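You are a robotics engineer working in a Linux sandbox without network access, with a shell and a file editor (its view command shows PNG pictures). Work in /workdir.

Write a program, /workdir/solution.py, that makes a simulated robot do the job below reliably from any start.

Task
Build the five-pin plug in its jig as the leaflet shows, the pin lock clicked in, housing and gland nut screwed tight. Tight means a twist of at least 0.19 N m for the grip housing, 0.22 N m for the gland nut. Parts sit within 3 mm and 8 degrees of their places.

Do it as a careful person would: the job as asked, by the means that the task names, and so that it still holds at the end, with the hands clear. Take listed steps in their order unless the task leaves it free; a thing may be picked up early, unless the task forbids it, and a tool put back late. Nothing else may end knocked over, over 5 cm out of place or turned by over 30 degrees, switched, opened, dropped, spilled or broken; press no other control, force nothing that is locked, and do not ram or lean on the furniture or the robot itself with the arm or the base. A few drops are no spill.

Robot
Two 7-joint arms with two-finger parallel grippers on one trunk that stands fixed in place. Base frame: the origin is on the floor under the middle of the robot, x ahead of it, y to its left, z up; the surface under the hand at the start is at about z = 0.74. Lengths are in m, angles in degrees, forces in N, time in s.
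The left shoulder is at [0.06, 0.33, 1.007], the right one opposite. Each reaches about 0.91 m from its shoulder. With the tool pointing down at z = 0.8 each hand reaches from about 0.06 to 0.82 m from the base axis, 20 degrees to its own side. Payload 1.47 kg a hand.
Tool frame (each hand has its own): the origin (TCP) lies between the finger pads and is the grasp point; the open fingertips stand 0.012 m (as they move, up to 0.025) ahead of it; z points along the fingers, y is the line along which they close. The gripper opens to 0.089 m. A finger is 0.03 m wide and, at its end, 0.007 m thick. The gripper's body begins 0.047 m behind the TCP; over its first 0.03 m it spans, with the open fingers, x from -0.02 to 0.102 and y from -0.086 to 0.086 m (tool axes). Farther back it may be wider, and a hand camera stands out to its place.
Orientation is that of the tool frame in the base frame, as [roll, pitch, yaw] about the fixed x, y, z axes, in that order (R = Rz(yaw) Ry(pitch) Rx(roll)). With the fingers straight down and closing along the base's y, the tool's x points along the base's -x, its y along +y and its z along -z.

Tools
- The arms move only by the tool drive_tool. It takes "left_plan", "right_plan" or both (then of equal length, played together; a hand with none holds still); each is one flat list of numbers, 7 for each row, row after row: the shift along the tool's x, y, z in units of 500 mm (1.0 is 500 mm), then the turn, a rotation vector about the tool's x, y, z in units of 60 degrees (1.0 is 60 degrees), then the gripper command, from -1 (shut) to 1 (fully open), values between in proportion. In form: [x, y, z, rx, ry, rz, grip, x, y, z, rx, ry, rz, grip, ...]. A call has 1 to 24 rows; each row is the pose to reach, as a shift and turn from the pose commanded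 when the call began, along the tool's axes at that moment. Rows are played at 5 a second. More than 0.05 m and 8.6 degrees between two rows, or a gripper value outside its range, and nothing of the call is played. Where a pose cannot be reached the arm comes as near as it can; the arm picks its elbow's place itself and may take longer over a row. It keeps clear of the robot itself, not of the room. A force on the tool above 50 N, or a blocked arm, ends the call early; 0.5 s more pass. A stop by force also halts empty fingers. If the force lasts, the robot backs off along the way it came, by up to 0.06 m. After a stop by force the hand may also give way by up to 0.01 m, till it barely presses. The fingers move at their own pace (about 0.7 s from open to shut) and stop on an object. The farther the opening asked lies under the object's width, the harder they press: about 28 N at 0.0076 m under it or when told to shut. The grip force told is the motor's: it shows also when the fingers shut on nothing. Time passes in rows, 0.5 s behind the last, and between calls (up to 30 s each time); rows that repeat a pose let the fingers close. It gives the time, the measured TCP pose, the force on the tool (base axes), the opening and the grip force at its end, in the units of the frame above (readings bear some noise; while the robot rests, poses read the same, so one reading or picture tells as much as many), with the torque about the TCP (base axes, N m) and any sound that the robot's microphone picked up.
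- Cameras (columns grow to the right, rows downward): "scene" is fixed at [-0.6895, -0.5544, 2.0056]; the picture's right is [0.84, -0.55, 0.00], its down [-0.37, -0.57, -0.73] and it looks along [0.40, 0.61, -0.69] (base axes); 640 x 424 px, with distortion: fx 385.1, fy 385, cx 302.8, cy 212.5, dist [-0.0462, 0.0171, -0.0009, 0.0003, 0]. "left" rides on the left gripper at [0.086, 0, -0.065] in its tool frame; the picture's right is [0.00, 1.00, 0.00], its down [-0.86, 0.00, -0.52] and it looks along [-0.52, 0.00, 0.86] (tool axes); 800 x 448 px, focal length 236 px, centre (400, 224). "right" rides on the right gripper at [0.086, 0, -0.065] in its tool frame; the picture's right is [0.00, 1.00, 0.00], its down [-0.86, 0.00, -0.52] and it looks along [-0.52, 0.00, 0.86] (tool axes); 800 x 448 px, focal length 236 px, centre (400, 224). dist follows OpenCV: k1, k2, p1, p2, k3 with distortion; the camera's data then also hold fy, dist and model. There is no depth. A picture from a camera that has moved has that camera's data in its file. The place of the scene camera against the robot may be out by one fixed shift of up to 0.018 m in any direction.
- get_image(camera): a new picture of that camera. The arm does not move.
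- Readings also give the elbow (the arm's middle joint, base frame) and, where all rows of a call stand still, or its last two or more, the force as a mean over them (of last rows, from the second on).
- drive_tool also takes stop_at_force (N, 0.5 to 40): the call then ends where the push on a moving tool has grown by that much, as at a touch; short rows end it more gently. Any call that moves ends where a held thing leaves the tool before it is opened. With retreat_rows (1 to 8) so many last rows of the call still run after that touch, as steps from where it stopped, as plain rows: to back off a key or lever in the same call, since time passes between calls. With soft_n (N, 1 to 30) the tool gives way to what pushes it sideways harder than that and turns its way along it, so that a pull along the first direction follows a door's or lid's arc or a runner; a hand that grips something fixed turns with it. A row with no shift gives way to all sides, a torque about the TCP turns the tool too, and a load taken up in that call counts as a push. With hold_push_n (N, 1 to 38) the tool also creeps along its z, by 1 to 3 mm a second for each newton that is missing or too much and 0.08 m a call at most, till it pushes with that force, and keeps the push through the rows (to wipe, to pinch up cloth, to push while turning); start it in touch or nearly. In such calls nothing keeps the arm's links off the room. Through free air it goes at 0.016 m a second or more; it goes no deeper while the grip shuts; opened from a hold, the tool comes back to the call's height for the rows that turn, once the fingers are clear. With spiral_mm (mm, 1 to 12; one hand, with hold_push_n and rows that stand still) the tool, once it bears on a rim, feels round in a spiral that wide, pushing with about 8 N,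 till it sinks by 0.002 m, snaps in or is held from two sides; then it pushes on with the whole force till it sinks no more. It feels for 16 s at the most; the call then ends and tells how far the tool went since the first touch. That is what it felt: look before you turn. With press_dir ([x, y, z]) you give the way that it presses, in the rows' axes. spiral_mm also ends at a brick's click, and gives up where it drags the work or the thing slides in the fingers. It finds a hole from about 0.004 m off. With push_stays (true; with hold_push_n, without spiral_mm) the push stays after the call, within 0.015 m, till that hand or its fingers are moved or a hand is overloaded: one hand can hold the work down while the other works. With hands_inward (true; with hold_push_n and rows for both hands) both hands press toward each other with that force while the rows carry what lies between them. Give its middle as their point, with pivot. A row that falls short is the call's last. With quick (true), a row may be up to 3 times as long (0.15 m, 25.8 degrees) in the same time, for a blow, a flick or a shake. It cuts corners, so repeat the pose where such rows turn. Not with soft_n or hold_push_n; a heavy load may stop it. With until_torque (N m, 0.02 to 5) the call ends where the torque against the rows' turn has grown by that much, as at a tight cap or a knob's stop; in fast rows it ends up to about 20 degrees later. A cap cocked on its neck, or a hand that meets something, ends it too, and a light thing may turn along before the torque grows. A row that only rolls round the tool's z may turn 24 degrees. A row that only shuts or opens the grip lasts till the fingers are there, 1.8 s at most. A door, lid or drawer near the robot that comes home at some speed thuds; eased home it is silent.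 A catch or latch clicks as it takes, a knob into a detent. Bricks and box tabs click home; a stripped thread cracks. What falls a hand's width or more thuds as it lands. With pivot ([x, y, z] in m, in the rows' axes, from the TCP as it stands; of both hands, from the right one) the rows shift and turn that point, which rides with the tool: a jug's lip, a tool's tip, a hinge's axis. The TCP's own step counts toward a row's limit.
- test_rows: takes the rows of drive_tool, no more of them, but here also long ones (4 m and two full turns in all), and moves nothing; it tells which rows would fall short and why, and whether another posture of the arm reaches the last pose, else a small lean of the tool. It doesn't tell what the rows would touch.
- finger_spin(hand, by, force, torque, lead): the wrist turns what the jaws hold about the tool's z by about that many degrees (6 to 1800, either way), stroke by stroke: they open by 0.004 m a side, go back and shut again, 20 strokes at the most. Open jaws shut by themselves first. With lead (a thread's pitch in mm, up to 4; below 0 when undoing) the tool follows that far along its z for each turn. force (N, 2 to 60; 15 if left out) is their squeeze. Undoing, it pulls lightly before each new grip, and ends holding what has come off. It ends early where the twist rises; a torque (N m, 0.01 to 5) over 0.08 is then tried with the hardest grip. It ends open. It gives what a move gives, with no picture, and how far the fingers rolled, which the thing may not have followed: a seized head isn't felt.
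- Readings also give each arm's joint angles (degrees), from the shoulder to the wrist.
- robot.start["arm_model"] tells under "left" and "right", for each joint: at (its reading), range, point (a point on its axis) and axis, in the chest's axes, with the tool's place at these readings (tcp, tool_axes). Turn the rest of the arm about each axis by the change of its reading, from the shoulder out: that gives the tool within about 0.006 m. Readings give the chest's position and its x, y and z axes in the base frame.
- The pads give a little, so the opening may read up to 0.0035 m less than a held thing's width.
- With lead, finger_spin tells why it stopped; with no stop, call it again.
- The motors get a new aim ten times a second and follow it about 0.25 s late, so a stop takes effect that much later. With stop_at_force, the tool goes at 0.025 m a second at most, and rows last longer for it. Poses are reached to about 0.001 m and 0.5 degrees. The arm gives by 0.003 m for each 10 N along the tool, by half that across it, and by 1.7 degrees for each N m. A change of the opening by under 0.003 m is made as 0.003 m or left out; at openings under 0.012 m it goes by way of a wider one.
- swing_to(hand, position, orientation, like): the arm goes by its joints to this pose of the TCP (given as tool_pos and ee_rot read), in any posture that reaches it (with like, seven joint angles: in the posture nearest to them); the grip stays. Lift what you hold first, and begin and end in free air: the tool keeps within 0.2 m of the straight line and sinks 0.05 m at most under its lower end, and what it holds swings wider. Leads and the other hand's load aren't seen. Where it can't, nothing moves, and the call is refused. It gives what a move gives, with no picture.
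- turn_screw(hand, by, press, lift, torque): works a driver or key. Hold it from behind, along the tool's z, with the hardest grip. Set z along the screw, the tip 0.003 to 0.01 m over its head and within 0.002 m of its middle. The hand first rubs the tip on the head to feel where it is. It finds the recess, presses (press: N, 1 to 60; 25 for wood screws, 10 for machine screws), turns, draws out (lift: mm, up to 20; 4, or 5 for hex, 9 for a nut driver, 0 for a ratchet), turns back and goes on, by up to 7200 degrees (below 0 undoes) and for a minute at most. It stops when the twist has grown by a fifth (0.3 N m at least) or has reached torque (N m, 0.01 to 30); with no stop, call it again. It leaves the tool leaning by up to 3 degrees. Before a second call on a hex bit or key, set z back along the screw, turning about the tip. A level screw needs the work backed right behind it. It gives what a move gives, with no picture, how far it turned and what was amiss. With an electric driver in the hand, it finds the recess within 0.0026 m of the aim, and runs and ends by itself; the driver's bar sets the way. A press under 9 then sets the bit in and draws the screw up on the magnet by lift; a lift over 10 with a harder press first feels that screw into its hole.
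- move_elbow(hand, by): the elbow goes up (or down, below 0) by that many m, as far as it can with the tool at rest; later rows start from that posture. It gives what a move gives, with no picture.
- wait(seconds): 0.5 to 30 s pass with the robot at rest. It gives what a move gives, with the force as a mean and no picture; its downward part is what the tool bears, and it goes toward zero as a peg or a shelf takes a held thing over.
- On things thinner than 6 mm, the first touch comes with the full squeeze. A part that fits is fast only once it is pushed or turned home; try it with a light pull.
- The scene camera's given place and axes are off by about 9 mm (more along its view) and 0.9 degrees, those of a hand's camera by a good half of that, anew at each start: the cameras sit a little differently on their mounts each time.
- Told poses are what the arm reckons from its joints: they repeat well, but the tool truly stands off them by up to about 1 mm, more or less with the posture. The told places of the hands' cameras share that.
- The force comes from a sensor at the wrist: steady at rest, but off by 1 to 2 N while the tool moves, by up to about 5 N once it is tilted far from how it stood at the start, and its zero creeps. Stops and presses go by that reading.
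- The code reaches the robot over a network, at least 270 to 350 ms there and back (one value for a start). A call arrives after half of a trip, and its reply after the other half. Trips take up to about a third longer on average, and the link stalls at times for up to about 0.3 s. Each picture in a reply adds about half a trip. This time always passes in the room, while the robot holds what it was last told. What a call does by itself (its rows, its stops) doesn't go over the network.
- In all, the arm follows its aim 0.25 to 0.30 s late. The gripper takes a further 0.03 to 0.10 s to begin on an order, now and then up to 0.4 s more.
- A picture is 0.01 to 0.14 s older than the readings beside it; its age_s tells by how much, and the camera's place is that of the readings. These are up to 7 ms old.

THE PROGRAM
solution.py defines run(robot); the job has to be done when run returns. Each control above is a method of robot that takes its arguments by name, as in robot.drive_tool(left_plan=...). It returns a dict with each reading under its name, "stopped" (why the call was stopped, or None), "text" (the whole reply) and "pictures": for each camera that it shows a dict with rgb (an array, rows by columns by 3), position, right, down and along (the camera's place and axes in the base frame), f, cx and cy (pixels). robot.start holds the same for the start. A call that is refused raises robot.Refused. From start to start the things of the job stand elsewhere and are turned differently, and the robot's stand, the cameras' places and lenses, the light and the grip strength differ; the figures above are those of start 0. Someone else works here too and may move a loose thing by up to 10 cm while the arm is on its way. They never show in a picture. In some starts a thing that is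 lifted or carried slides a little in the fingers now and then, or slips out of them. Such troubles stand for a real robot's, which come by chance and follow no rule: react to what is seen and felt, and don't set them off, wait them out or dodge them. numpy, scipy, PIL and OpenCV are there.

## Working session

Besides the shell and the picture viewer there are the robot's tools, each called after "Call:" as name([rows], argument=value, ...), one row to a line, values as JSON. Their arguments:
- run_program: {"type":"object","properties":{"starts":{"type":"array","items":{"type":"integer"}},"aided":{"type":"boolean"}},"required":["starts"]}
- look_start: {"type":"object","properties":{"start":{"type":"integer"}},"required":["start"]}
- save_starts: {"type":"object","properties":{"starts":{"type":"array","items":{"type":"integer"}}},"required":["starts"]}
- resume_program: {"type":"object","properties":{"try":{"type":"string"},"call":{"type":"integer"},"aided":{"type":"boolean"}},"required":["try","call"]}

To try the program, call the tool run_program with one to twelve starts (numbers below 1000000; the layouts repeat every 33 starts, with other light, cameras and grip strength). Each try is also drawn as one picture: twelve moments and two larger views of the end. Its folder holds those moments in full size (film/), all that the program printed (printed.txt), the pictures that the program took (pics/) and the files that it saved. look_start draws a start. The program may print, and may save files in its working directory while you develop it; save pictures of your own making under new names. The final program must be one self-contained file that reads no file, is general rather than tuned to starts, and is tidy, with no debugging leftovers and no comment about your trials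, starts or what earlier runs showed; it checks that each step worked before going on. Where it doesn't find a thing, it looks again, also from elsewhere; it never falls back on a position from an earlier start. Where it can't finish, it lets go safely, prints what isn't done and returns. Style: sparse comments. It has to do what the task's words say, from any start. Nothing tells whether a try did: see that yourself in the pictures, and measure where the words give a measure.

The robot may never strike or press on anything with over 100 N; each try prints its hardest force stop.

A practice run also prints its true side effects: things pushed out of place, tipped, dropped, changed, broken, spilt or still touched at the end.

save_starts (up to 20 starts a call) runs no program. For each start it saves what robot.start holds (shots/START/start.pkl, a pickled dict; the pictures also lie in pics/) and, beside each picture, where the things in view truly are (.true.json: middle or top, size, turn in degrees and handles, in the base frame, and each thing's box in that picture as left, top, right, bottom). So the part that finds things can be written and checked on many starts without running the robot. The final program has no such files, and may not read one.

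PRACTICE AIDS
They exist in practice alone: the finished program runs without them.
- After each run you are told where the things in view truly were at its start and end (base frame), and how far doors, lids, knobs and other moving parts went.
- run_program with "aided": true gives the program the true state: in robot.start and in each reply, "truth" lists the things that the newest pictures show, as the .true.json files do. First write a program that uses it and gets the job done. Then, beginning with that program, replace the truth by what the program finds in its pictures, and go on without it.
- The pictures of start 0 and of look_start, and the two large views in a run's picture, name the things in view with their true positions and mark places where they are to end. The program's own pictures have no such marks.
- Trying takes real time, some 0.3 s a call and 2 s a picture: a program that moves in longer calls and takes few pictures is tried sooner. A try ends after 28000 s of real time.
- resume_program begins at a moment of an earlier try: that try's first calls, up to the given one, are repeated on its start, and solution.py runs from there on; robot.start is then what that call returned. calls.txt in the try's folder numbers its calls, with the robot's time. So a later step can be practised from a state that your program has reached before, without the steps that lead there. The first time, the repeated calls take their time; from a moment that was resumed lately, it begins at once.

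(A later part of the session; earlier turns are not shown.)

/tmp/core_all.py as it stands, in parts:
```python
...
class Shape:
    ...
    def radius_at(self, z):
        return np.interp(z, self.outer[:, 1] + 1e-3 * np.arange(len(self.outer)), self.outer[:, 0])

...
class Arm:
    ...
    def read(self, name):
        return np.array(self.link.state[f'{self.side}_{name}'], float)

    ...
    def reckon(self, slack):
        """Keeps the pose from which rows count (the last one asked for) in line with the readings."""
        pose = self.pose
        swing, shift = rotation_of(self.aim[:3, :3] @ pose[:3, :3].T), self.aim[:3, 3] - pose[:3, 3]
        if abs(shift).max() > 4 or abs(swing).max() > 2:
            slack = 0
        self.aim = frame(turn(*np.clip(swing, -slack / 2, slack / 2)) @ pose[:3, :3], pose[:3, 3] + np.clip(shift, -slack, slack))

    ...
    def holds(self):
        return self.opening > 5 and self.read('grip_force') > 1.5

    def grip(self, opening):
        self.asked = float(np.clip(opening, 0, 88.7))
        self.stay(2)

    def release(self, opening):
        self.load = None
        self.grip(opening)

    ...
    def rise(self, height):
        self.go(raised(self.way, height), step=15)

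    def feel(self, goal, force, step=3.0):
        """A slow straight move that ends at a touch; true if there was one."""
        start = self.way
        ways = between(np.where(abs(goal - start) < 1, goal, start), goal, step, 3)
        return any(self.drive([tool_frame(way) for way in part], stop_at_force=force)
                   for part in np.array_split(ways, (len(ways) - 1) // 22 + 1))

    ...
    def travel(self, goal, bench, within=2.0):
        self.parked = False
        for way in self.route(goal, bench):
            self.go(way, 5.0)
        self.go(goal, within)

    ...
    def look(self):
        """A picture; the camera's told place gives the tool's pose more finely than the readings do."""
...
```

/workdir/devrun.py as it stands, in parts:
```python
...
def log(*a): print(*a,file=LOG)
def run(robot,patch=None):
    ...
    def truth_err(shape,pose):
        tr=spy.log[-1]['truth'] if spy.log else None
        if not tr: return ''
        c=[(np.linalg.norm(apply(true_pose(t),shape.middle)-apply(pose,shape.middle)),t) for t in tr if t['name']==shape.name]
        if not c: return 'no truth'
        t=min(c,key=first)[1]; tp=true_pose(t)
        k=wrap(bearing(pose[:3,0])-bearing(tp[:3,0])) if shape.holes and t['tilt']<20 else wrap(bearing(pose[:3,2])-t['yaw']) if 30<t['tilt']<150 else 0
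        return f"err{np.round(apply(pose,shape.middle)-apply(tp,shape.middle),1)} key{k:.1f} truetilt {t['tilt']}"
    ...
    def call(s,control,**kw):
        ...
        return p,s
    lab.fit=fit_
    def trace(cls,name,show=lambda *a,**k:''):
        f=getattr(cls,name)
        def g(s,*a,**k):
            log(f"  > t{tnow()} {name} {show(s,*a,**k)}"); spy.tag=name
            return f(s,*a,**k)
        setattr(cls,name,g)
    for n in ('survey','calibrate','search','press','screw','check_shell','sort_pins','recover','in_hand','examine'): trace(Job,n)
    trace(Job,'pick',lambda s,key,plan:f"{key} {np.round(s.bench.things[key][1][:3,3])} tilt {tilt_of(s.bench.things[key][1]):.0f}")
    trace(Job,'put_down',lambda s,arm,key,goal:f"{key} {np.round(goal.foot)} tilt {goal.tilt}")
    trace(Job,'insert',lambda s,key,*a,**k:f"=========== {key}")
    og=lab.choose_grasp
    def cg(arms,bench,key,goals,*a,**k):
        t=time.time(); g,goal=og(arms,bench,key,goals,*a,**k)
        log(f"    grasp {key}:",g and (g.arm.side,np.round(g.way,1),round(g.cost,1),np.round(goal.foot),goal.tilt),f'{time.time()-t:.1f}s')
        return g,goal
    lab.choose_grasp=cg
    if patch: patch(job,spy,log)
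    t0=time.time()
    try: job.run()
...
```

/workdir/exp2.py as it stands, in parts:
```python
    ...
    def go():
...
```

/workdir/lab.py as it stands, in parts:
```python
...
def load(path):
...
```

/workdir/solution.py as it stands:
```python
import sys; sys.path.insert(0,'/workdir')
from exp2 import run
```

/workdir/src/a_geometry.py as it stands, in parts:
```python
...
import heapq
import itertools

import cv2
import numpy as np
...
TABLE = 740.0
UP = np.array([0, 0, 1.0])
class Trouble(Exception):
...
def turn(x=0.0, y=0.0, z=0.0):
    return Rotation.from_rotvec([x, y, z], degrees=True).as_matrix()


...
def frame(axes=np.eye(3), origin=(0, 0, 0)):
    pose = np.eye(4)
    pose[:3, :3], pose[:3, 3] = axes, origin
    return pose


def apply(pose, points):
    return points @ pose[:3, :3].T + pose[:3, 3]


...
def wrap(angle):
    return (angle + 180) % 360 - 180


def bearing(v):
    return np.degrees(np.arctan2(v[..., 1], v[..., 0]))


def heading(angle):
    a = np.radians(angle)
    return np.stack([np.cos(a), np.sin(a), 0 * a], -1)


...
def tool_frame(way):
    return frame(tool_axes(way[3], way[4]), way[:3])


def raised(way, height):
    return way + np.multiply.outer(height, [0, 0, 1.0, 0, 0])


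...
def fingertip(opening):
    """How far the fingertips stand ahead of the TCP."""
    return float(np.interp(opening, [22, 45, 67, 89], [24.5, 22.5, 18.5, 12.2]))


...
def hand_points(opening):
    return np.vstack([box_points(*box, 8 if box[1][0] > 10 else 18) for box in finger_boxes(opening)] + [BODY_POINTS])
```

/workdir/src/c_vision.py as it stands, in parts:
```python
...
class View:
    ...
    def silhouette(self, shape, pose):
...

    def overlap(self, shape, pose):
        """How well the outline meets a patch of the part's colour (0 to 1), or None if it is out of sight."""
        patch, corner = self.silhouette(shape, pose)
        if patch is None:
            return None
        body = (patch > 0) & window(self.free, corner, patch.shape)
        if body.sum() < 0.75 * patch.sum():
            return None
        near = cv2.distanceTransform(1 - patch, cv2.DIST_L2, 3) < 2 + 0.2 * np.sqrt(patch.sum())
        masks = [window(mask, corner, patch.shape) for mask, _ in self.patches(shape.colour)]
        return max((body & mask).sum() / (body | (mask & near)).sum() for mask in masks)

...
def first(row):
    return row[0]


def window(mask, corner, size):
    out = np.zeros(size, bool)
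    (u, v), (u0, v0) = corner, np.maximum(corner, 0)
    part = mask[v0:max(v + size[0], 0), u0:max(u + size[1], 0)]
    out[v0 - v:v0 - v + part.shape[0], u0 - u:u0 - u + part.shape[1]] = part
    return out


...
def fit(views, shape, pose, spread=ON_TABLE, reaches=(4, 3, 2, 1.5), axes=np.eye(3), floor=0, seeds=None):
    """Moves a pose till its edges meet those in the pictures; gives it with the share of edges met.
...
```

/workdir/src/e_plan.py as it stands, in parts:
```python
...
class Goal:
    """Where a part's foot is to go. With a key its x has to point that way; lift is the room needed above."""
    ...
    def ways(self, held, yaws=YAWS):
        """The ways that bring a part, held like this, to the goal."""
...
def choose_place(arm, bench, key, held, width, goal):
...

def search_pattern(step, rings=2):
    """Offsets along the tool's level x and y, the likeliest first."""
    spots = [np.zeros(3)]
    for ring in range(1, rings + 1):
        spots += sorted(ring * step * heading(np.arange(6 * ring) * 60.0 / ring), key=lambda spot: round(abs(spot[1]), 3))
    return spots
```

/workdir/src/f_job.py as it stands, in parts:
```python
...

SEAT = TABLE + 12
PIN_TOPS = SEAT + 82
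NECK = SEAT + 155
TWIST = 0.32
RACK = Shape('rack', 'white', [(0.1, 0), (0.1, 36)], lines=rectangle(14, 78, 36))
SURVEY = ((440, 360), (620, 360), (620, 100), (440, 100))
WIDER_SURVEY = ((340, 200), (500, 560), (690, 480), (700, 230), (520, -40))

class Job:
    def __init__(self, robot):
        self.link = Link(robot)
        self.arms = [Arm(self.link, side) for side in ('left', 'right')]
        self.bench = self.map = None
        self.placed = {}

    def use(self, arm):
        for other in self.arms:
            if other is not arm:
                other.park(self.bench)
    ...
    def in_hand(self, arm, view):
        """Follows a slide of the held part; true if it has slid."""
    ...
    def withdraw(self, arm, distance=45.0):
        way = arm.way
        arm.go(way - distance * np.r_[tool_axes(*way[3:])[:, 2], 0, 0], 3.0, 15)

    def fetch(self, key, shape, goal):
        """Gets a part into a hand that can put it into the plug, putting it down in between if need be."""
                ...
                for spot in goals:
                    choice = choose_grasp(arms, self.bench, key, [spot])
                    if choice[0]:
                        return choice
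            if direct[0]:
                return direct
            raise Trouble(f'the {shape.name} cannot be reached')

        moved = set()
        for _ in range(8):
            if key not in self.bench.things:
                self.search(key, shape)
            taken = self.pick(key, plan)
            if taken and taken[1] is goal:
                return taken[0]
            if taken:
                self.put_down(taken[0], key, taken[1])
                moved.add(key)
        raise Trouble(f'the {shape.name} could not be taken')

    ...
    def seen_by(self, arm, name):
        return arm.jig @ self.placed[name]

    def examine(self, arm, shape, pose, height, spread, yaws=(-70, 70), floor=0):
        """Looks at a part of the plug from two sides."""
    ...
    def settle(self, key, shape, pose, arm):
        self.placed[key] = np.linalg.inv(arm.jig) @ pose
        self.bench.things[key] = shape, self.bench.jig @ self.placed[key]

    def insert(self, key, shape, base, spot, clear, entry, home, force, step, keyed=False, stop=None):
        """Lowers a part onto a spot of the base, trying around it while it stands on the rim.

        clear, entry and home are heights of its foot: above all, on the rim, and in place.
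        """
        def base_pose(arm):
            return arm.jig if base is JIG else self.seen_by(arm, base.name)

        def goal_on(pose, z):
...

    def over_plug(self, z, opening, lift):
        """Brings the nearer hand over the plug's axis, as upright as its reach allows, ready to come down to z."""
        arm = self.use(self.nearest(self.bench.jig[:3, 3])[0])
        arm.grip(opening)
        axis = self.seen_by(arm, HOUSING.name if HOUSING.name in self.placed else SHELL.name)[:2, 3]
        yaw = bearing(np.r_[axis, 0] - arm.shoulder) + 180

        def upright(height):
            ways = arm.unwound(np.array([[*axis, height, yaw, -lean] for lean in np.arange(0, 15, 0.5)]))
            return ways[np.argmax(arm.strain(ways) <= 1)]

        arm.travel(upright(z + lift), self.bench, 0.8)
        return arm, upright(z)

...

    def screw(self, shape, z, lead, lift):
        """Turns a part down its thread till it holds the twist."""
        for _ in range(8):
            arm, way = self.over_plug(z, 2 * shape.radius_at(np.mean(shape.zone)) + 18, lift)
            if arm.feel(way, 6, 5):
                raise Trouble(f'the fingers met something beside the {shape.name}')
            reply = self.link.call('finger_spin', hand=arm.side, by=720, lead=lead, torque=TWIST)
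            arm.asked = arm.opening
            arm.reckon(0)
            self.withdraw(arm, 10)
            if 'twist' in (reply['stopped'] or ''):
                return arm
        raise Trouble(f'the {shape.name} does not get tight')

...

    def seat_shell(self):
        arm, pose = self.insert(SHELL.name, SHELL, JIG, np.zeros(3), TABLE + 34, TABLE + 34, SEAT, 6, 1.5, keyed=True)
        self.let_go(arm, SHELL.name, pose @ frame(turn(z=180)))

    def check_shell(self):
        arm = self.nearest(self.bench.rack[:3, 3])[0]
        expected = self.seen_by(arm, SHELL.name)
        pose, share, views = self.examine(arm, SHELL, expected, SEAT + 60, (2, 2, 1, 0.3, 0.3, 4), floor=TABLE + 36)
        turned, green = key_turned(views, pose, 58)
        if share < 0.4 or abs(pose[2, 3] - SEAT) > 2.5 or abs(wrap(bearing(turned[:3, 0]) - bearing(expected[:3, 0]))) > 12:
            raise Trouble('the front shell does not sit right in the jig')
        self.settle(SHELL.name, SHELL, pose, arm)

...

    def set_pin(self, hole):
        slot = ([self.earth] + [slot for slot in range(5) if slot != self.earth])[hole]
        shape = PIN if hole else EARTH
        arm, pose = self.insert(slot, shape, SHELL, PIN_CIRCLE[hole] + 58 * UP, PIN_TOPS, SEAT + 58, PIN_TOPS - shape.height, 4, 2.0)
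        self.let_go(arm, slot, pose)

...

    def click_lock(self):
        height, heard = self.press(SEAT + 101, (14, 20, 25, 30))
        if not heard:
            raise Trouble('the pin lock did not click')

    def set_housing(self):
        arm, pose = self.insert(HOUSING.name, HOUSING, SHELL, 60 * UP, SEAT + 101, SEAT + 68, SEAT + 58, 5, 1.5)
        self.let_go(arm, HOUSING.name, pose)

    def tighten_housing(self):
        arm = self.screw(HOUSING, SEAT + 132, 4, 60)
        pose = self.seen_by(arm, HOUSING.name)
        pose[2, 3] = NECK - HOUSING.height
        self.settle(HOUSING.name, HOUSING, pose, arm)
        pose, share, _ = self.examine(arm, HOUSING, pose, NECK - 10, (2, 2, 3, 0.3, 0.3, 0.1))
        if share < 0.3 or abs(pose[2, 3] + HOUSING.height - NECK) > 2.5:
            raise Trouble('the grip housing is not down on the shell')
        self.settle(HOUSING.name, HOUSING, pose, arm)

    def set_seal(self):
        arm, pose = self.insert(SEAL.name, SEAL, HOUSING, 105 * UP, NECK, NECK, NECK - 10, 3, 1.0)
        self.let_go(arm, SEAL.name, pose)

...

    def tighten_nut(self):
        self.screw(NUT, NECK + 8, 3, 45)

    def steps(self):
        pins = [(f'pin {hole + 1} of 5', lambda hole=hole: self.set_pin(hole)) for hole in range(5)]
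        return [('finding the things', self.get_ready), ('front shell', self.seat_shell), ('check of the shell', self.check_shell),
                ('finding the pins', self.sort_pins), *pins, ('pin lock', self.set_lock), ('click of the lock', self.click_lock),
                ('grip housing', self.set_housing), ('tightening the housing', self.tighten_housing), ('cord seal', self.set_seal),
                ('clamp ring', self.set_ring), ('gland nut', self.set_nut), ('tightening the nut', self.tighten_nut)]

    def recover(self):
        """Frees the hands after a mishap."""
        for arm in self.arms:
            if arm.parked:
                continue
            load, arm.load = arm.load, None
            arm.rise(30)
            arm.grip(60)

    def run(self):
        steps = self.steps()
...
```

```bash
cd /workdir; sed -n '1,68p' runs/015_start2/dev.txt | grep -v " \. t" | cut -c1-150 | tail -22; sed -n '100,200p;325,361p' runs/015_start2/dev.txt | sed 's/ q\[[^]]*\]//; s/{.stopped in.*/TOUCH/' | tr -s ' ' | cut -c1-170
```

```text
    fit jig v1 #13 share 0.82 at [631.6  54.6 737.6] moved [-4.8 -1.6  9.6] tilt 0.4 x0.0 
    fit jig v1 #13 share 0.82 at [631.6  54.6 737.6] moved [-2.3 -2.2  9.6] tilt 0.4 x0.0 
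    fit jig v6 #13 share 0.82 at [630.5  49.8 739.2] moved [ 2.5  1.8 -0.8] tilt 0.1 x-0.3 
  > t64.1 calibrate 
    fit jig v1 #14 share 0.83 at [633.4  50.8 745.7] moved [5.2 2.9 5.7] tilt 0.6 x-0.0 
    fit jig v1 #14 share 0.83 at [633.4  50.8 745.7] moved [-6.3 11.3 17.7] tilt 0.6 x-0.0 
    fit jig v1 #14 share 0.83 at [633.4  50.8 745.6] moved [-7.8 12.6 17.6] tilt 0.6 x-0.0 
    fit jig v1 #15 share 0.73 at [631.6  46.8 744.3] moved [ 3.5 -1.   4.3] tilt 0.7 x-0.0 
    fit jig v1 #15 share 0.73 at [631.6  46.8 744.3] moved [ 2.8  6.4 16.3] tilt 0.7 x-0.0 
    fit jig v1 #15 share 0.40 at [632.2  35.8 731.8] moved [0.3 6.6 3.8] tilt 2.3 x0.1 
    fit jig v1 #16 share 0.78 at [627.4  48.9 743.8] moved [-0.6  1.   3.8] tilt 0.6 x0.1 
    fit jig v1 #16 share 0.78 at [627.4  48.9 743.8] moved [ 1.5 -1.3 15.8] tilt 0.6 x0.1 
    fit jig v1 #16 share 0.45 at [628.9  45.5 724.7] moved [ 1.6  3.9 -3.3] tilt 2.7 x0.1 
    fit jig v1 #17 share 0.79 at [628.5  48.7 744.5] moved [0.5 0.8 4.5] tilt 0.4 x0.4 
    fit jig v1 #17 share 0.79 at [628.4  48.7 744.5] moved [ 1.   0.3 16.5] tilt 0.4 x0.4 
    fit jig v1 #18 share 0.77 at [629.5  52.1 744.3] moved [1.5 4.  4.3] tilt 0.3 x0.0 
    fit jig v1 #18 share 0.43 at [632.   52.9 737.4] moved [-2.3 -2.7  9.4] tilt 1.7 x-0.7 
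    fit jig v1 #18 share 0.78 at [629.5  52.1 744.4] moved [-2.3 -6.5 16.4] tilt 0.3 x0.0 
    fit jig v1 #19 share 0.50 at [633.8  50.4 736.9] moved [ 6.2  2.8 -3.1] tilt 1.6 x-0.4 
    fit jig v1 #19 share 0.79 at [633.3  52.1 744.4] moved [-8.2 -1.2 16.4] tilt 0.7 x-0.1 
    fit jig v1 #19 share 0.79 at [633.3  52.1 744.4] moved [-11.4  -1.2  16.4] tilt 0.7 x-0.1 
    fit jig v6 #19 share 0.78 at [631.4  49.6 739.5] moved [ 3.4  1.6 -0.5] tilt 0.1 x0.2 
 fit jig v1 #22 share 0.83 at [631.5 49.7 739.3] moved [ 0.1 0.1 -0.2] tilt 0.1 x0.3 
 . t136.3 l drive n1 [ 630.5 49.3 832.2 -249.2 -0.5] F[0.3, 0.3, 0.5] Mz-0.01 w65.7 g28.2 
 . t137.4 l drive n1 [ 630.5 49.7 829.9 -249.2 -0.3] F[0.6, 0.0, -0.3] Mz-0.01 w65.7 g28.3 
 . t138.5 l drive n1 [ 630.1 49.5 831.4 -249.2 -0.3] F[0.6, -0.1, -0.6] Mz-0.02 w65.7 g27.9 
 . t139.6 l drive n1 {'stop_at_force': 6} [ 630.3 48.4 830.3 -248.7 -0.4] F[0.2, 0.3, -0.3] Mz-0.01 w65.7 g27.9 
 . t140.6 l drive n1 [ 631.4 49.8 829.1 -249.2 -0.4] F[0.3, 0.3, -0.4] Mz-0.01 w65.7 g28.0 
 . t141.7 l drive n1 [ 630.5 49.9 828.6 -249.2 -0.4] F[-0.2, 0.4, 0.2] Mz-0.01 w65.7 g27.9 
 . t142.8 l drive n1 [ 630.5 48.7 829.2 -249.2 -0.3] F[0.2, 0.0, -0.1] Mz-0.01 w65.7 g27.6 
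 . t143.9 l drive n1 [ 630.6 48.8 829.2 -249.2 -0.4] F[-0.1, 0.0, -0.3] Mz-0.02 w65.7 g27.5 
 . t147.3 l drive n12 {'stop_at_force': 6} [ 630.3 49.5 805.2 -248.7 -0.3] F[0.2, 0.0, 0.8] Mz-0.01 w65.7 g27.7 TOUCH
 . t148.8 l drive n2 [ 630.4 49.5 805.2 -248.7 -0.3] F[0.3, -0.1, 0.4] Mz-0.01 w75.6 g0.0 
 . t150.2 l drive n2 [ 630.6 49.4 830.7 -248.7 0. ] F[0.3, -0.2, 0.5] Mz-0.02 w75.6 g0.0 
 > t150.2 check_shell 
 > t150.2 examine 
 . t151.5 l drive n2 [ 630.5 50.2 830.1 -248.7 0.2] F[0.4, -0.1, 0.3] Mz-0.01 w70.7 g0.0 
 . t153.5 l drive n5 [ 632.2 57.3 887.1 -280.3 -0.1] F[-0.3, -0.4, -0.1] Mz-0.02 w70.7 g0.0 
 . t158.8 l drive n19 [ 625.7 44.3 886.2 -139.5 0.2] F[-0.1, -0.4, 0.4] Mz-0.02 w70.7 g0.1 
 fit front shell v2 #24 share 0.67 at [631.8 49.6 752.3] moved [ 0.3 -0.2 0.3] tilt 0.1 x-179.8 err[ 1.7 -0.5 0.3] key0.2 truetilt 0
 > t158.8 sort_pins 
 > t158.8 examine 
 . t160.5 l drive n2 [ 625.7 44.2 886.2 -139.7 0.2] F[0.2, -0.2, 0.5] Mz-0.02 w70.7 g0.1 
 . t164.1 l drive n13 [ 668.1 157.7 889.3 -235. -0.2] F[0.3, -0.4, 0.2] Mz-0.02 w70.7 g0.0 
 . t167.6 l drive n13 [ 710.8 272.6 889.3 -329.8 0. ] F[0.1, -0.1, 0.4] Mz-0.01 w70.7 g0.1 
 . t171.3 l drive n11 [ 702. 276.2 890.4 -250.2 0. ] F[0.1, 0.2, 0.4] Mz0.0 w70.7 g0.1 
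 fit rack v2 #26 share 0.58 at [702.2 266.4 740.4] moved [-2. -1.6 0.4] tilt 0.6 x0.3 
 fit rack v2 #26 share 0.60 at [702. 266.3 740.5] moved [-2.1 -1.7 0.5] tilt 0.4 x0.3 
 fit rack v2 #26 share 0.71 at [702. 260.2 740.6] moved [-2.1 -1.8 0.6] tilt 0.3 x0.3 
 fit rack v2 #26 share 0.59 at [702. 274. 740.6] moved [-2.1 0. 0.6] tilt 0.4 x0.3 
 fit rack v2 #26 share 0.60 at [702. 266.3 740.6] moved [ 2.9 -1.6 0.6] tilt 0.4 x0.3 
 fit rack v2 #26 share 0.71 at [702. 260.2 740.6] moved [ 2.9 -1.8 0.6] tilt 0.3 x0.3 
 fit rack v2 #26 share 0.59 at [702. 274. 740.6] moved [2.9 0.1 0.6] tilt 0.4 x0.3 
 fit rack v2 #26 share 0.47 at [707.8 269. 739.6] moved [-1.2 1. -0.4] tilt 0.2 x0.5 
 fit rack v2 #26 share 0.49 at [708. 260.1 740.5] moved [-1. -1.8 0.5] tilt 0.1 x0.5 
 fit rack v2 #26 share 0.39 at [707.5 271.4 739.9] moved [-1.4 -2.5 -0.1] tilt 0.5 x0.6 
 > t171.3 insert =========== 2
 > t171.3 pick 2 [702. 260. 747.] tilt 0
 grasp 2: ('left', array([ 701.6, 260.3, 835.1, -270. , 0. ]), np.float64(4.3), array([617., 49., 789.]), 0.0) 0.2s
 . t173.6 l drive n2 [ 701.5 275.4 890.2 -250.2 0. ] F[-0.1, 0.0, 0.6] Mz0.01 w59.5 g0.0 
 . t175.9 l drive n7 [ 694.2 263.8 918. -199.7 -0.1] F[-0.1, 0.0, 0.2] Mz-0.02 w59.5 g0.0 
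 fit earth pin v1 #27 share 0.83 at [701.6 260.3 746.3] moved [-0.1 0.1 -0.3] tilt 0.1 x0.3 
 grasp 2: ('left', array([ 701.7, 260.4, 834.8, -270. , 0. ]), np.float64(4.4), array([617., 49., 789.]), 0.0) 0.2s
 . t178.3 l drive n2 [ 694.3 263.8 917.9 -199.8 -0.1] F[-0.1, -0.1, 0.3] Mz-0.01 w21.7 g0.1 
 . t181.2 l drive n10 [ 701.7 260.5 879.6 -270.1 0.3] F[0.3, 0.3, 0.1] Mz0.0 w21.7 g0.1 
 fit earth pin v2 #28 share 0.77 at [701.6 260.7 745.7] moved [-0.1 0.2 -0.7] tilt 0.3 x0.3 
 fit earth pin v1 #28 share 0.81 at [701.6 260.7 745.7] moved [ 0. -0. -0.] tilt 0.3 x0.3 
 . t184.6 l drive n10 {'stop_at_force': 6} [ 701.4 260.1 834.2 -270. -0.2] F[0.1, -0.1, 0.5] Mz-0.01 w21.7 g0.0 
 . t186.0 l drive n2 [ 701.6 260.1 834.6 -270. -0.2] F[0.1, 0.0, 0.8] Mz-0.01 w12.4 g27.3 
 . t187.9 l drive n5 [ 701.1 260.5 879.7 -270. -0.2] F[0.3, 0.0, -0.3] Mz-0.01 w12.4 g27.5 
 . t189.3 l drive n2 [ 701.1 259.4 935.5 -270. -0.2] F[0.5, 0.2, -0.7] Mz0.0 w12.4 g27.0 
 . t192.1 l drive n9 [ 617.8 49.6 936.4 -210.1 -0.3] F[-0.2, 0.0, 0.0] Mz0.0 w12.4 g27.3 
 > t192.1 in_hand 
 fit earth pin v1 #29 share 0.88 at [616.9 50. 847.9] moved [-0.3 0.2 0.1] tilt 0.3 x60.3 
 fit earth pin v1 #29 share 0.87 at [616.7 50.1 847.8] moved [-0.4 0.3 0.1] tilt 0.3 x60.3 
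 fit earth pin v1 #29 share 0.61 at [616.8 50. 842.7] moved [-0.7 0.2 -0.1] tilt 0.3 x60.3 
 fit earth pin v1 #29 share 0.65 at [619.1 48.7 848.8] moved [-1.5 0.8 1. ] tilt 0.3 x60.3 
 fit earth pin v1 #29 share 0.87 at [616.6 50.2 847.6] moved [ 2.9 -1.7 -0.1] tilt 0.3 x60.3 
 fit front shell v1 #29 share 0.82 at [632.1 50.1 752.4] moved [0.3 0.6 0.1] tilt 0.1 x-179.8 err[2. 0.1 0.4] key0.2 truetilt 0
 . t193.7 l drive n1 [ 616.4 50.1 927. -210. -0.3] F[0.3, 0.1, -0.1] Mz0.0 w12.4 g26.9 
 . t195.6 l drive n5 {'stop_at_force': 4} [ 617.1 50. 902.5 -210.1 -0.7] F[0.3, 0.0, 0.1] Mz-0.01 w12.4 g27.3 
 . t196.7 l drive n1 [ 617.1 49.9 902.1 -210. -0.4] F[0.4, 0.1, -0.1] Mz-0.02 w12.4 g27.3 
 . t197.8 l drive n1 [ 617.3 49.8 900.6 -210.1 -0.4] F[-0.1, 0.0, -0.6] Mz-0.01 w12.4 g27.3 
 . t198.8 l drive n1 [ 617.5 50.2 901.8 -209.5 -0.7] F[0.0, 0.1, -0.1] Mz-0.01 w12.4 g27.5 
 . t199.9 l drive n1 [ 615.7 49.5 901.4 -210.3 -0.4] F[0.0, 0.0, -0.3] Mz-0.02 w12.4 g27.4 
 . t204.2 l drive n17 {'stop_at_force': 4} [ 617.6 50.4 861.5 -210.2 -0.6] F[-0.6, -0.1, -0.1] Mz-0.01 w12.4 g27.2 
 . t205.7 l drive n2 [ 617.6 50.4 861.6 -209.7 -0.6] F[0.1, -0.5, 0.3] Mz-0.01 w22.0 g0.2 
 . t207.0 l drive n2 [ 617.8 50.3 886.2 -209.7 -0.7] F[0.2, -0.1, 0.5] Mz-0.01 w22.0 g0.0 
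 > t207.0 insert =========== 0
 > t207.0 pick 0 [702. 200. 747.] tilt 0
 grasp 0: ('left', array([ 701.9, 200.3, 830.2, -270. , 0. ]), np.float64(5.1), array([627., 35., 793.]), 0.0) 0.2s
 . t208.9 l drive n2 [ 618. 50.4 886.1 -209.7 -0.6] F[0.0, 0.0, 0.5] Mz-0.01 w60.1 g0.0 
 . t210.8 l drive n5 [ 694.5 201.6 912.6 -200.2 0. ] F[0.6, -0.3, 0.5] Mz-0.01 w60.1 g0.1 
 fit brass pin v1 #30 share 0.65 at [702.3 200. 746.5] moved [ 0. -0.2 -0.2] tilt 0.3 x0.3 err[2.1 0.1 0.5] key0.0 truetilt 0
 grasp 0: ('left', array([ 701.9, 200.1, 830. , -270. , 0. ]), np.float64(5.0), array([627., 35., 793.]), 0.0) 0.2s
 . t213.2 l drive n2 [ 694.6 202.7 912.4 -200.1 -0. ] F[-0.1, 0.3, 0.6] Mz-0.01 w20.1 g0.1 
 . t216.1 l drive n10 [ 701.8 200.1 875.2 -270.1 0.2] F[-0.1, 0.4, 0.5] Mz-0.01 w20.1 g0.0 
 fit brass pin v2 #31 share 0.75 at [701.9 200.4 745.6] moved [-0.4 0.2 -0.9] tilt 0.3 x0.3 err[ 1.7 0.3 -0.4] key0.0 truetilt 0
 fit brass pin v1 #31 share 0.84 at [701.9 200.4 745.6] moved [ 0. -0. -0.] tilt 0.3 x0.3 err[ 1.7 0.3 -0.4] key0.0 truetilt 0
 . t217.7 l drive n1 [ 701.7 200.4 874.4 -270. -0.3] F[-0.1, 0.3, 0.5] Mz-0.01 w20.1 g0.0 
 . t220.5 l drive n10 {'stop_at_force': 6} [ 701.8 200.5 828.8 -269.9 0.3] F[-0.2, 0.1, 0.4] Mz-0.01 w20.1 g0.2 
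 . t222.2 l drive n2 [ 701.8 200.6 828.7 -269.9 0.3] F[-0.3, 0.2, 0.3] Mz-0.01 w9.9 g27.5 
 . t224.1 l drive n5 [ 701.5 199.1 874.4 -270. -0.3] F[0.1, 0.2, -0.2] Mz-0.01 w9.9 g27.6 
 . t226.5 l drive n6 [ 627.1 36. 930.5 -230.1 0.4] F[0.4, -0.2, 0.2] Mz0.0 w9.9 g28.0 
 > t226.5 in_hand 
 fit brass pin v1 #32 share 0.66 at [626.9 36.6 847.3] moved [-0.2 0.2 0.1] tilt 0.4 x40.1 err[ 1. 0.4 -0.7] key0.0 truetilt 1
 fit brass pin v1 #32 share 0.77 at [628. 35.3 851.1] moved [ 1.7 -1.7 3.8] tilt 1.9 x40.2 err[ 2.9 -1.5 3.1] key0.0 truetilt 1
 fit brass pin v1 #32 share 0.55 at [629.7 33.4 844.9] moved [ 1.8 -2.3 2.7] tilt 1.3 x40.1 err[ 3.1 -2. -3.1] key0.0 truetilt 1
 fit brass pin v1 #32 share 0.62 at [632.3 30.3 847.5] moved [ 0.7 -0.8 0.2] tilt 4.3 x40.1 err[ 4.5 -3.6 -0.6] key0.0 truetilt 1
 fit brass pin v1 #32 share 0.74 at [627. 36.7 848.3] moved [ 2.5 -2.8 1. ] tilt 0.4 x40.1 err[1.2 0.5 0.3] key0.0 truetilt 1
 fit front shell v1 #32 share 0.88 at [631.9 50.1 752.4] moved [0.1 0.6 0.1] tilt 0.1 x-179.8 err[1.8 0.1 0.4] key0.2 truetilt 0
 . t228.2 l drive n1 [ 626.5 36.6 922.1 -230.1 -0.2] F[-0.3, 0.2, 0.5] Mz0.0 w9.9 g27.5 
 . t230.2 l drive n5 {'stop_at_force': 4} [ 627.5 36.6 897.3 -230.1 0. ] F[0.1, 0.5, 0.3] Mz-0.02 w9.9 g28.0 
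 . t231.3 l drive n1 [ 627. 36.1 896.5 -230.1 0.5] F[0.1, 0.2, -0.1] Mz-0.01 w9.9 g27.6 
 . t232.6 l drive n1 [ 627.3 35.5 895.7 -229.6 0.2] F[0.2, -0.2, -0.4] Mz-0.01 w9.9 g28.4 
 . t233.6 l drive n1 [ 626.2 35.8 896.7 -230.1 0.1] F[0.2, -0.2, -0.4] Mz-0.02 w9.9 g28.0 
 . t234.7 l drive n1 [ 627.6 36.2 896.2 -230.1 0.1] F[0.0, -0.3, 0.0] Mz-0.02 w9.9 g27.4 
 . t238.6 l drive n15 {'stop_at_force': 4} [ 626.4 36.5 860.8 -230.1 0.2] F[0.2, -0.5, 0.1] Mz-0.01 w9.9 g27.7 
 . t240.1 l drive n2 [ 626.4 36.4 860.9 -230.1 0.2] F[-0.1, 0.2, 0.4] Mz-0.01 w19.5 g0.1 
 . t241.3 l drive n2 [ 627.2 37.2 886.4 -230.1 -0.2] F[0.5, 0.2, 0.4] Mz-0.02 w19.5 g0.0 
 > t241.3 insert =========== 1
 > t241.3 pick 1 [702. 230. 747.] tilt 0
 grasp 1: ('left', array([ 701.8, 230.3, 830.1, -190. , 0. ]), np.float64(0.6), array([644., 41., 793.]), 0.0) 0.4s
 . t386.8 r drive n1 [ 630.7 50.2 886.8 -254.8 -0.1] F[-0.3, 0.1, -0.2] Mz0.01 w12.4 g25.5 
 . t387.9 r drive n1 [ 630.8 48.8 884.4 -254.7 -0. ] F[-0.3, 0.3, -0.5] Mz0.01 w12.4 g25.4 
 . t389.1 r drive n1 [ 631.6 49.9 886.6 -254.8 -0.6] F[-0.3, 0.2, 0.1] Mz0.0 w12.4 g25.3 
 . t391.2 r drive n11 {'stop_at_force': 6} [ 631.3 50. 879.5 -254.9 -0.4] F[-0.3, 0.2, -0.2] Mz0.01 w12.4 g25.7 TOUCH
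 . t392.3 r drive n1 [ 631.2 50. 885.7 -254.8 -0.3] F[-0.2, 0.3, -0.1] Mz0.01 w12.4 g25.3 
 . t393.4 r drive n1 [ 630.7 50.1 886.6 -252.9 -0.4] F[-0.2, -0.1, -0.1] Mz0.0 w12.4 g25.8 
 . t394.4 r drive n1 [ 630.6 51. 885.5 -252.2 0.1] F[-0.2, 0.2, 0.1] Mz0.01 w12.4 g25.0 
 . t395.5 r drive n1 [ 630.7 50.9 885.4 -252.2 -0.3] F[-0.2, -0.1, -0.3] Mz0.0 w12.4 g25.7 
 . t396.6 r drive n1 [ 630.8 50. 886.5 -252.8 -0.4] F[-0.3, 0.0, -0.1] Mz0.0 w12.4 g25.2 
 . t398.6 r drive n11 {'stop_at_force': 6} [ 631.1 50.8 880.2 -252.8 -0.3] F[-0.4, 0.1, 0.9] Mz0.0 w12.4 g25.4 TOUCH
 . t399.7 r drive n1 [ 630.8 51. 886.3 -252.2 -0.3] F[-0.2, 0.3, -0.5] Mz0.0 w12.4 g25.7 
 . t400.8 r drive n1 [ 631.2 48.2 886. -257.7 0.1] F[-0.2, 0.1, -0.1] Mz0.02 w12.4 g25.4 
 . t401.9 r drive n1 [ 631.1 48. 884.9 -257.6 -0.4] F[0.0, -0.1, -0.1] Mz0.02 w12.4 g25.4 
 . t402.9 r drive n1 [ 631. 48.2 886.5 -257.1 -0.3] F[-0.3, 0.0, 0.0] Mz0.0 w12.4 g25.5 
 . t404.0 r drive n1 [ 631.7 48.2 884.9 -257.6 -0.3] F[0.0, 0.2, -0.1] Mz0.02 w12.4 g25.1 
 . t406.1 r drive n11 {'stop_at_force': 6} [ 631.3 48.9 880.3 -257.6 -0.1] F[-0.5, 0.8, 0.6] Mz0.01 w12.4 g25.5 TOUCH
 . t407.2 r drive n1 [ 631.3 48.3 885.3 -257.6 -0.2] F[-0.1, 0.1, -0.7] Mz0.0 w12.4 g25.3 
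 . t408.2 r drive n1 [ 629.9 49.7 886.4 -254.9 -0.2] F[0.1, 0.4, -0.2] Mz0.01 w12.4 g25.5 
 . t409.3 r drive n1 [ 629.7 49.5 885.3 -254.9 -0.2] F[-0.1, 0.3, 0.0] Mz0.01 w12.4 g25.2 
 . t410.4 r drive n1 [ 629.7 49.9 885.6 -254.9 -0.1] F[-0.2, 0.1, 0.0] Mz0.01 w12.4 g25.3 
 . t413.5 r drive n11 {'stop_at_force': 6} [ 630.2 50. 862.2 -254.9 -0.2] F[-0.7, -0.3, 3.0] Mz0.0 w12.4 g26.0 
 . t414.9 r drive n2 [ 630.1 50.1 860. -254.9 -0.2] F[-0.3, 0.5, -0.1] Mz0.02 w22.0 g0.1 
 . t416.2 r drive n2 [ 629.3 49.9 885.4 -254.9 -0.2] F[0.1, -0.2, -0.1] Mz0.0 w22.0 g0.1 
 > t416.2 press 
 . t418.7 r drive n7 [ 488.8 -45.1 1009.3 -254.9 -0.1] F[-0.3, -0.2, -0.3] Mz0.0 w22.0 g0.1 
 . t423.6 r drive n16 [ 361.9 -579.1 1052.3 -219.8 -0.2] F[-0.2, -0.1, -0.1] Mz0.01 w22.0 g0.1 
 . t425.1 l drive n2 [ 360.1 579.8 1050. -139.9 -0. ] F[0.0, -0.1, -0.2] Mz-0.01 w0.0 g22.0 
 . t429.6 l drive n18 [ 631.9 49.7 897.6 -206. 0.4] F[0.7, -0.1, 0.7] Mz-0.02 w0.0 g22.8 
 . t430.6 l drive n1 [ 631.5 49.4 897.1 -206.4 -0.3] F[0.0, -0.5, 0.2] Mz-0.04 w0.0 g22.7 
 . t433.2 l drive n10 {'stop_at_force': 3} [ 631.9 49.6 878.9 -206. -0.1] F[-0.3, -0.5, 0.8] Mz-0.02 w0.0 g22.6 TOUCH
 . t435.2 l drive n6 {'hold_push_n': 14} [ 633.3 48.5 878.5 -206. -0.6] F[-3.0, 1.4, 14.0] Mz-0.02 w0.0 g22.1 
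 . t437.3 l drive n6 {'hold_push_n': 20} [ 633.3 48.2 878.1 -205.9 -0.6] F[-6.4, 3.4, 20.4] Mz0.04 w0.0 g22.3 {'heard': 'snap'} 
 . t438.6 l drive n2 [ 629.8 51.5 878. -206.4 0.3] F[0.0, -0.5, 0.7] Mz-0.03 w0.0 g22.2 
 . t439.9 l drive n2 [ 632.5 49.1 894.8 -205.8 0.1] F[0.0, 0.1, 0.5] Mz-0.02 w0.0 g22.8 
 . t440.9 l drive n1 [ 631.3 49.3 893.5 -206.4 0.2] F[0.1, -0.1, 0.2] Mz-0.03 w0.0 g23.0 
 . t443.9 l drive n13 {'stop_at_force': 3} [ 632.2 49.4 877.7 -206.3 0.1] F[0.0, 0.3, 1.2] Mz-0.01 w0.0 g23.0 TOUCH
 . t445.1 l drive n2 [ 631.4 49.7 897.6 -205.9 -0.2] F[-0.2, 0.0, 0.3] Mz-0.01 w0.0 g22.8 
```

```bash
cd /workdir; python - <<'E'
p='src/f_job.py'; s=open(p).read()
a=s.index("    def insert(self, key"); b=s.index("    def over_plug(")
s=s[:a]+'''    def base_of(self, arm, seat):
        return arm.jig if seat.base is JIG else self.seen_by(arm, seat.base.name)

    def line_up(self, arm, seat, way):
        """Looks at the held part and its seat together; gives the part's pose at home and the way that brings it there."""
        view = arm.look()
        self.in_hand(arm, view)
        view.hide(arm.load[0], view.tool @ arm.load[1])
        base = self.base_of(arm, seat)
        seen, share = fit([view], seat.base, base, (0.7, 0.7, 0.3, 0.1, 0.1, 0.1), (2, 1.5), floor=0 if seat.base is JIG else JIG_TOP + 2)
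        base = seen if share > 0.35 else base
        aim = seat.goal(base, seat.home).ways(arm.load[1], [way[3]])[0]
        aim[3] = way[3] + wrap(aim[3] - way[3])
        return seat.pose(base), aim

    def insert(self, key, seat):
        """Lowers a part into its seat, trying around it while it stands on the rim."""
        shape = seat.shape
        arm = self.fetch(key, shape, seat.goal(self.base_of(self.arms[0], seat), seat.lowest))
        way, cost = choose_place(arm, self.bench, key, arm.load[1], arm.opening, seat.goal(self.base_of(arm, seat), seat.lowest))
        if not np.isfinite(cost):
            raise Trouble(f'the {shape.name} cannot be put in with this grasp')
        arm.travel(raised(way, seat.clear + 12 - seat.lowest), self.bench)
        for offsets in search_pattern(seat.step):
            pose, aim = self.line_up(arm, seat, way)
            depth = -3
            if shape in (PIN, EARTH):
                depth = max(0, PIN_TOPS + 2.5 - apply(tool_frame(aim), hand_points(arm.opening))[:, 2].min())
            over, done = seat.entry + 3 - seat.home, max(depth, 0) + 4
            arm.go(raised(aim, seat.clear + 5 - seat.home), 1.0)
            if seat.clear > seat.entry and arm.feel(raised(aim, over + 1), 4, 5):
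                arm.go(raised(aim, seat.clear + 12 - seat.home), step=10)
                continue
            for x, y, twist in offsets:
                way = aim + np.r_[turn(z=aim[3]) @ [x, y, 0], 0 if seat.key is None else twist, 0]
                arm.go(raised(way, over), 0.8)
                arm.feel(raised(way, depth), 4, 2.5)
                if done < arm.way[2] - aim[2] < over - 6:
                    arm.feel(raised(way, depth), 7, 2.5)
                if arm.way[2] - aim[2] < done:
                    return arm, pose
                arm.go(raised(way, over), step=10)
            arm.go(raised(aim, seat.clear + 12 - seat.home), step=10)
        raise Trouble(f'the {shape.name} does not go in')

    def put_in(self, key, seat):
        arm, pose = self.insert(key, seat)
        arm.release(arm.opening + 10)
        self.settle(key, seat.shape, pose, arm)
        self.withdraw(arm, 25)
        seen, share = fit([arm.look()], seat.shape, pose, (0.7, 0.7, 0.7, 0.7, 0.7, 2), (3, 2, 1.5), floor=seat.hidden)

'''+s[b:]
a=s.index("    def seat_shell(self):"); b=s.index("    def check_shell(self):")
s=s[:a]+s[b:]
a=s.index("    def set_pin(self, hole):"); b=s.index("    def click_lock(self):")
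s=s[:a]+'''    def set_pin(self, hole):
        slot = ([self.earth] + [slot for slot in range(5) if slot != self.earth])[hole]
        self.put_in(slot, PIN_SEATS[hole])

'''+s[b:]
a=s.index("    def set_housing(self):"); b=s.index("    def tighten_housing(self):")
s=s[:a]+s[b:]
a=s.index("    def set_seal(self):"); b=s.index("    def recover(self):")
s=s[:a]+'''    def tighten_nut(self):
        arm = self.screw(NUT, NUT_SEAT.home + 6, 3, 45)
        pose = self.seen_by(arm, NUT.name)
        pose[2, 3] = NECK - 14
        self.settle(NUT.name, NUT, pose, arm)
        pose, share, _ = self.examine(arm, NUT, pose, NECK + 5, (2, 2, 3, 0.3, 0.3, 0.1))
        if share < 0.3 or abs(pose[2, 3] - NECK + 14) > 2.5:
            raise Trouble('the gland nut is not down on the housing')

    def steps(self):
        def step(seat):
            return seat.shape.name, partial(self.put_in, seat.shape.name, seat)

        pins = [(f'pin {hole + 1} of 5', partial(self.set_pin, hole)) for hole in range(5)]
        return [('finding the things', self.get_ready), step(SHELL_SEAT), ('check of the shell', self.check_shell),
                ('finding the pins', self.sort_pins), *pins, step(LOCK_SEAT), ('click of the lock', self.click_lock),
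                step(HOUSING_SEAT), ('tightening the housing', self.tighten_housing), step(SEAL_SEAT), step(RING_SEAT),
                step(NUT_SEAT), ('tightening the nut', self.tighten_nut)]

'''+s[b:]
s=s.replace('''SEAT = TABLE + 12
PIN_TOPS = SEAT + 82
NECK = SEAT + 155
TWIST = 0.32
''','''SEAT = TABLE + 12
JIG_TOP = TABLE + 34
PIN_TOPS = SEAT + 82
NECK = SEAT + 155
TWIST = 0.35
''')
s=s.replace('''

class Job:''','''

class Seat:
    """Where a part goes: a spot on a base, and the heights of its foot when above all, on the rim and home.

    step: the spacing of tries; key: its turn against the base, if that matters; hidden: the height up to which it is covered.
    """

    def __init__(self, shape, base, spot, clear, entry, home, step, key=None, hidden=0):
        self.shape, self.base, self.spot, self.step, self.key, self.hidden = shape, base, spot, step, key, hidden
        self.clear, self.entry, self.home = clear, entry, home
        self.lowest = max(home, PIN_TOPS + 3 - shape.low) if shape in (PIN, EARTH) else home

    def pose(self, base):
        return frame(turn(z=bearing(base[:3, 0]) + (self.key or 0)), np.r_[apply(base, self.spot)[:2], self.home])

    def goal(self, base, z):
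        pose = self.pose(base)
        return Goal(np.r_[pose[:2, 3], z], None if self.key is None else bearing(pose[:3, 0]), lift=self.clear + 8 - z, pitch_limit=62)


SHELL_SEAT = Seat(SHELL, JIG, 12 * UP, JIG_TOP, JIG_TOP, SEAT, 1.4, key=180, hidden=JIG_TOP + 2)
PIN_SEATS = [Seat(shape, SHELL, hole + 58 * UP, PIN_TOPS, SEAT + 58, PIN_TOPS - shape.height, 1.8, hidden=SEAT + 66)
             for shape, hole in zip((EARTH, PIN, PIN, PIN, PIN), PIN_CIRCLE)]
LOCK_SEAT = Seat(LOCK, SHELL, 60 * UP, PIN_TOPS, PIN_TOPS, SEAT + 62, 0.9, key=0, hidden=SEAT + 66)
HOUSING_SEAT = Seat(HOUSING, SHELL, 60 * UP, SEAT + 101, SEAT + 68, SEAT + 58, 1.4)
SEAL_SEAT = Seat(SEAL, HOUSING, 105 * UP, NECK, NECK, NECK - 10, 1.1, hidden=NECK + 1)
RING_SEAT = Seat(RING, HOUSING, 105 * UP, NECK + 11, NECK + 11, NECK, 0.9)
NUT_SEAT = Seat(NUT, HOUSING, 105 * UP, NECK + 14, NECK + 14, NECK - 4, 1.2)


class Job:''')
s=s.replace('''    def screw(self, shape, z, lead, lift):
        """Turns a part down its thread till it holds the twist."""
        for _ in range(8):
            arm, way = self.over_plug(z, 2 * shape.radius_at(np.mean(shape.zone)) + 18, lift)
            if arm.feel(way, 6, 5):
                raise Trouble(f'the fingers met something beside the {shape.name}')
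            reply = self.link.call('finger_spin', hand=arm.side, by=720, lead=lead, torque=TWIST)
            arm.asked = arm.opening
            arm.reckon(0)
            self.withdraw(arm, 10)
            if 'twist' in (reply['stopped'] or ''):
                return arm
''','''    def screw(self, shape, tips, lead, lift):
        """Turns a part down its thread till it holds the twist; tips is the height at which the fingertips take it."""
        width = 2 * shape.radius_at(np.mean(shape.zone))
        arm, way = self.over_plug(tips + fingertip(width), width + 18, lift)
        if arm.feel(way, 6, 5):
            raise Trouble(f'the fingers met something beside the {shape.name}')
        for _ in range(3):
            reply = self.link.call('finger_spin', hand=arm.side, by=720, lead=lead, torque=TWIST)
            arm.asked = arm.opening
            arm.reckon(0)
            if 'twist' in (reply['stopped'] or ''):
                self.withdraw(arm, 10)
                return arm
''')
s=s.replace("self.screw(HOUSING, SEAT + 132, 4, 60)","self.screw(HOUSING, HOUSING_SEAT.home + 52, 4, 60)")
s=s.replace('''        moved = set()
        for _ in range(8):''','''        moved = set()
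        for arm in self.arms:
            if arm.load:
                return arm
        for _ in range(8):''')
s=s.replace('''            load, arm.load = arm.load, None
            arm.rise(30)
            arm.grip(60)
''','''            if not arm.holds():
                arm.load = None
            arm.rise(30)
            if not arm.load:
                arm.grip(60)
''')
open(p,'w').write(s)
p='src/e_plan.py'; s=open(p).read()
a=s.index("def search_pattern(")
s=s[:a]+'''def search_pattern(step):
    """Rounds of offsets along the tool's level x and y and about z, the likeliest first."""
    near = [(0, 0, 0), (1, 0, 0), (-1, 0, 0), (0, 1, 0), (0, -1, 0)]
    far = [(0, 0, 0)] + [(*(0.6 + 0.45 * i ** 0.5) * heading(137.5 * i)[:2], (2, -2, 0)[i % 3]) for i in range(14)]
    return [np.array(offsets) * [step, step, 1] for offsets in (near, far[:8], far[:1] + far[8:])]
'''
open(p,'w').write(s)
p='src/a_geometry.py'; s=open(p).read()
s=s.replace("import itertools\n","import itertools\nfrom functools import partial\n")
open(p,'w').write(s)
p='src/c_vision.py'; s=open(p).read()
s=s.replace('''    def overlap(self''','''    def hide(self, shape, pose):
        patch, corner = self.silhouette(shape, pose)
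        if patch is not None:
            self.free &= ~window(cv2.dilate(patch, np.ones((7, 7))) > 0, -corner, self.free.shape)

    def overlap(self''')
open(p,'w').write(s)
p='devrun.py'; s=open(p).read()
s=s.replace("'recover','in_hand','examine')","'recover','examine')")
s=s.replace("    og=lab.choose_grasp","""    oi=Job.in_hand
    def ih(s,arm,view):
        shape=arm.load[0]; before=truth_err(shape,view.tool@arm.load[1]); h0=arm.load[1]
        r=oi(s,arm,view)
        log(f"  > INHAND {shape.name} slid={r} before {before}",f"after {truth_err(shape,view.tool@arm.load[1])} d{np.round(apply(arm.load[1],shape.middle)-apply(h0,shape.middle),1)}" if r else '')
        return r
    Job.in_hand=ih
    og=lab.choose_grasp""")
open(p,'w').write(s)
E
echo "import sys; sys.path.insert(0,'/workdir')
from devrun import run" > solution.py; python -c "import lab"
```

```text
(no output)
```

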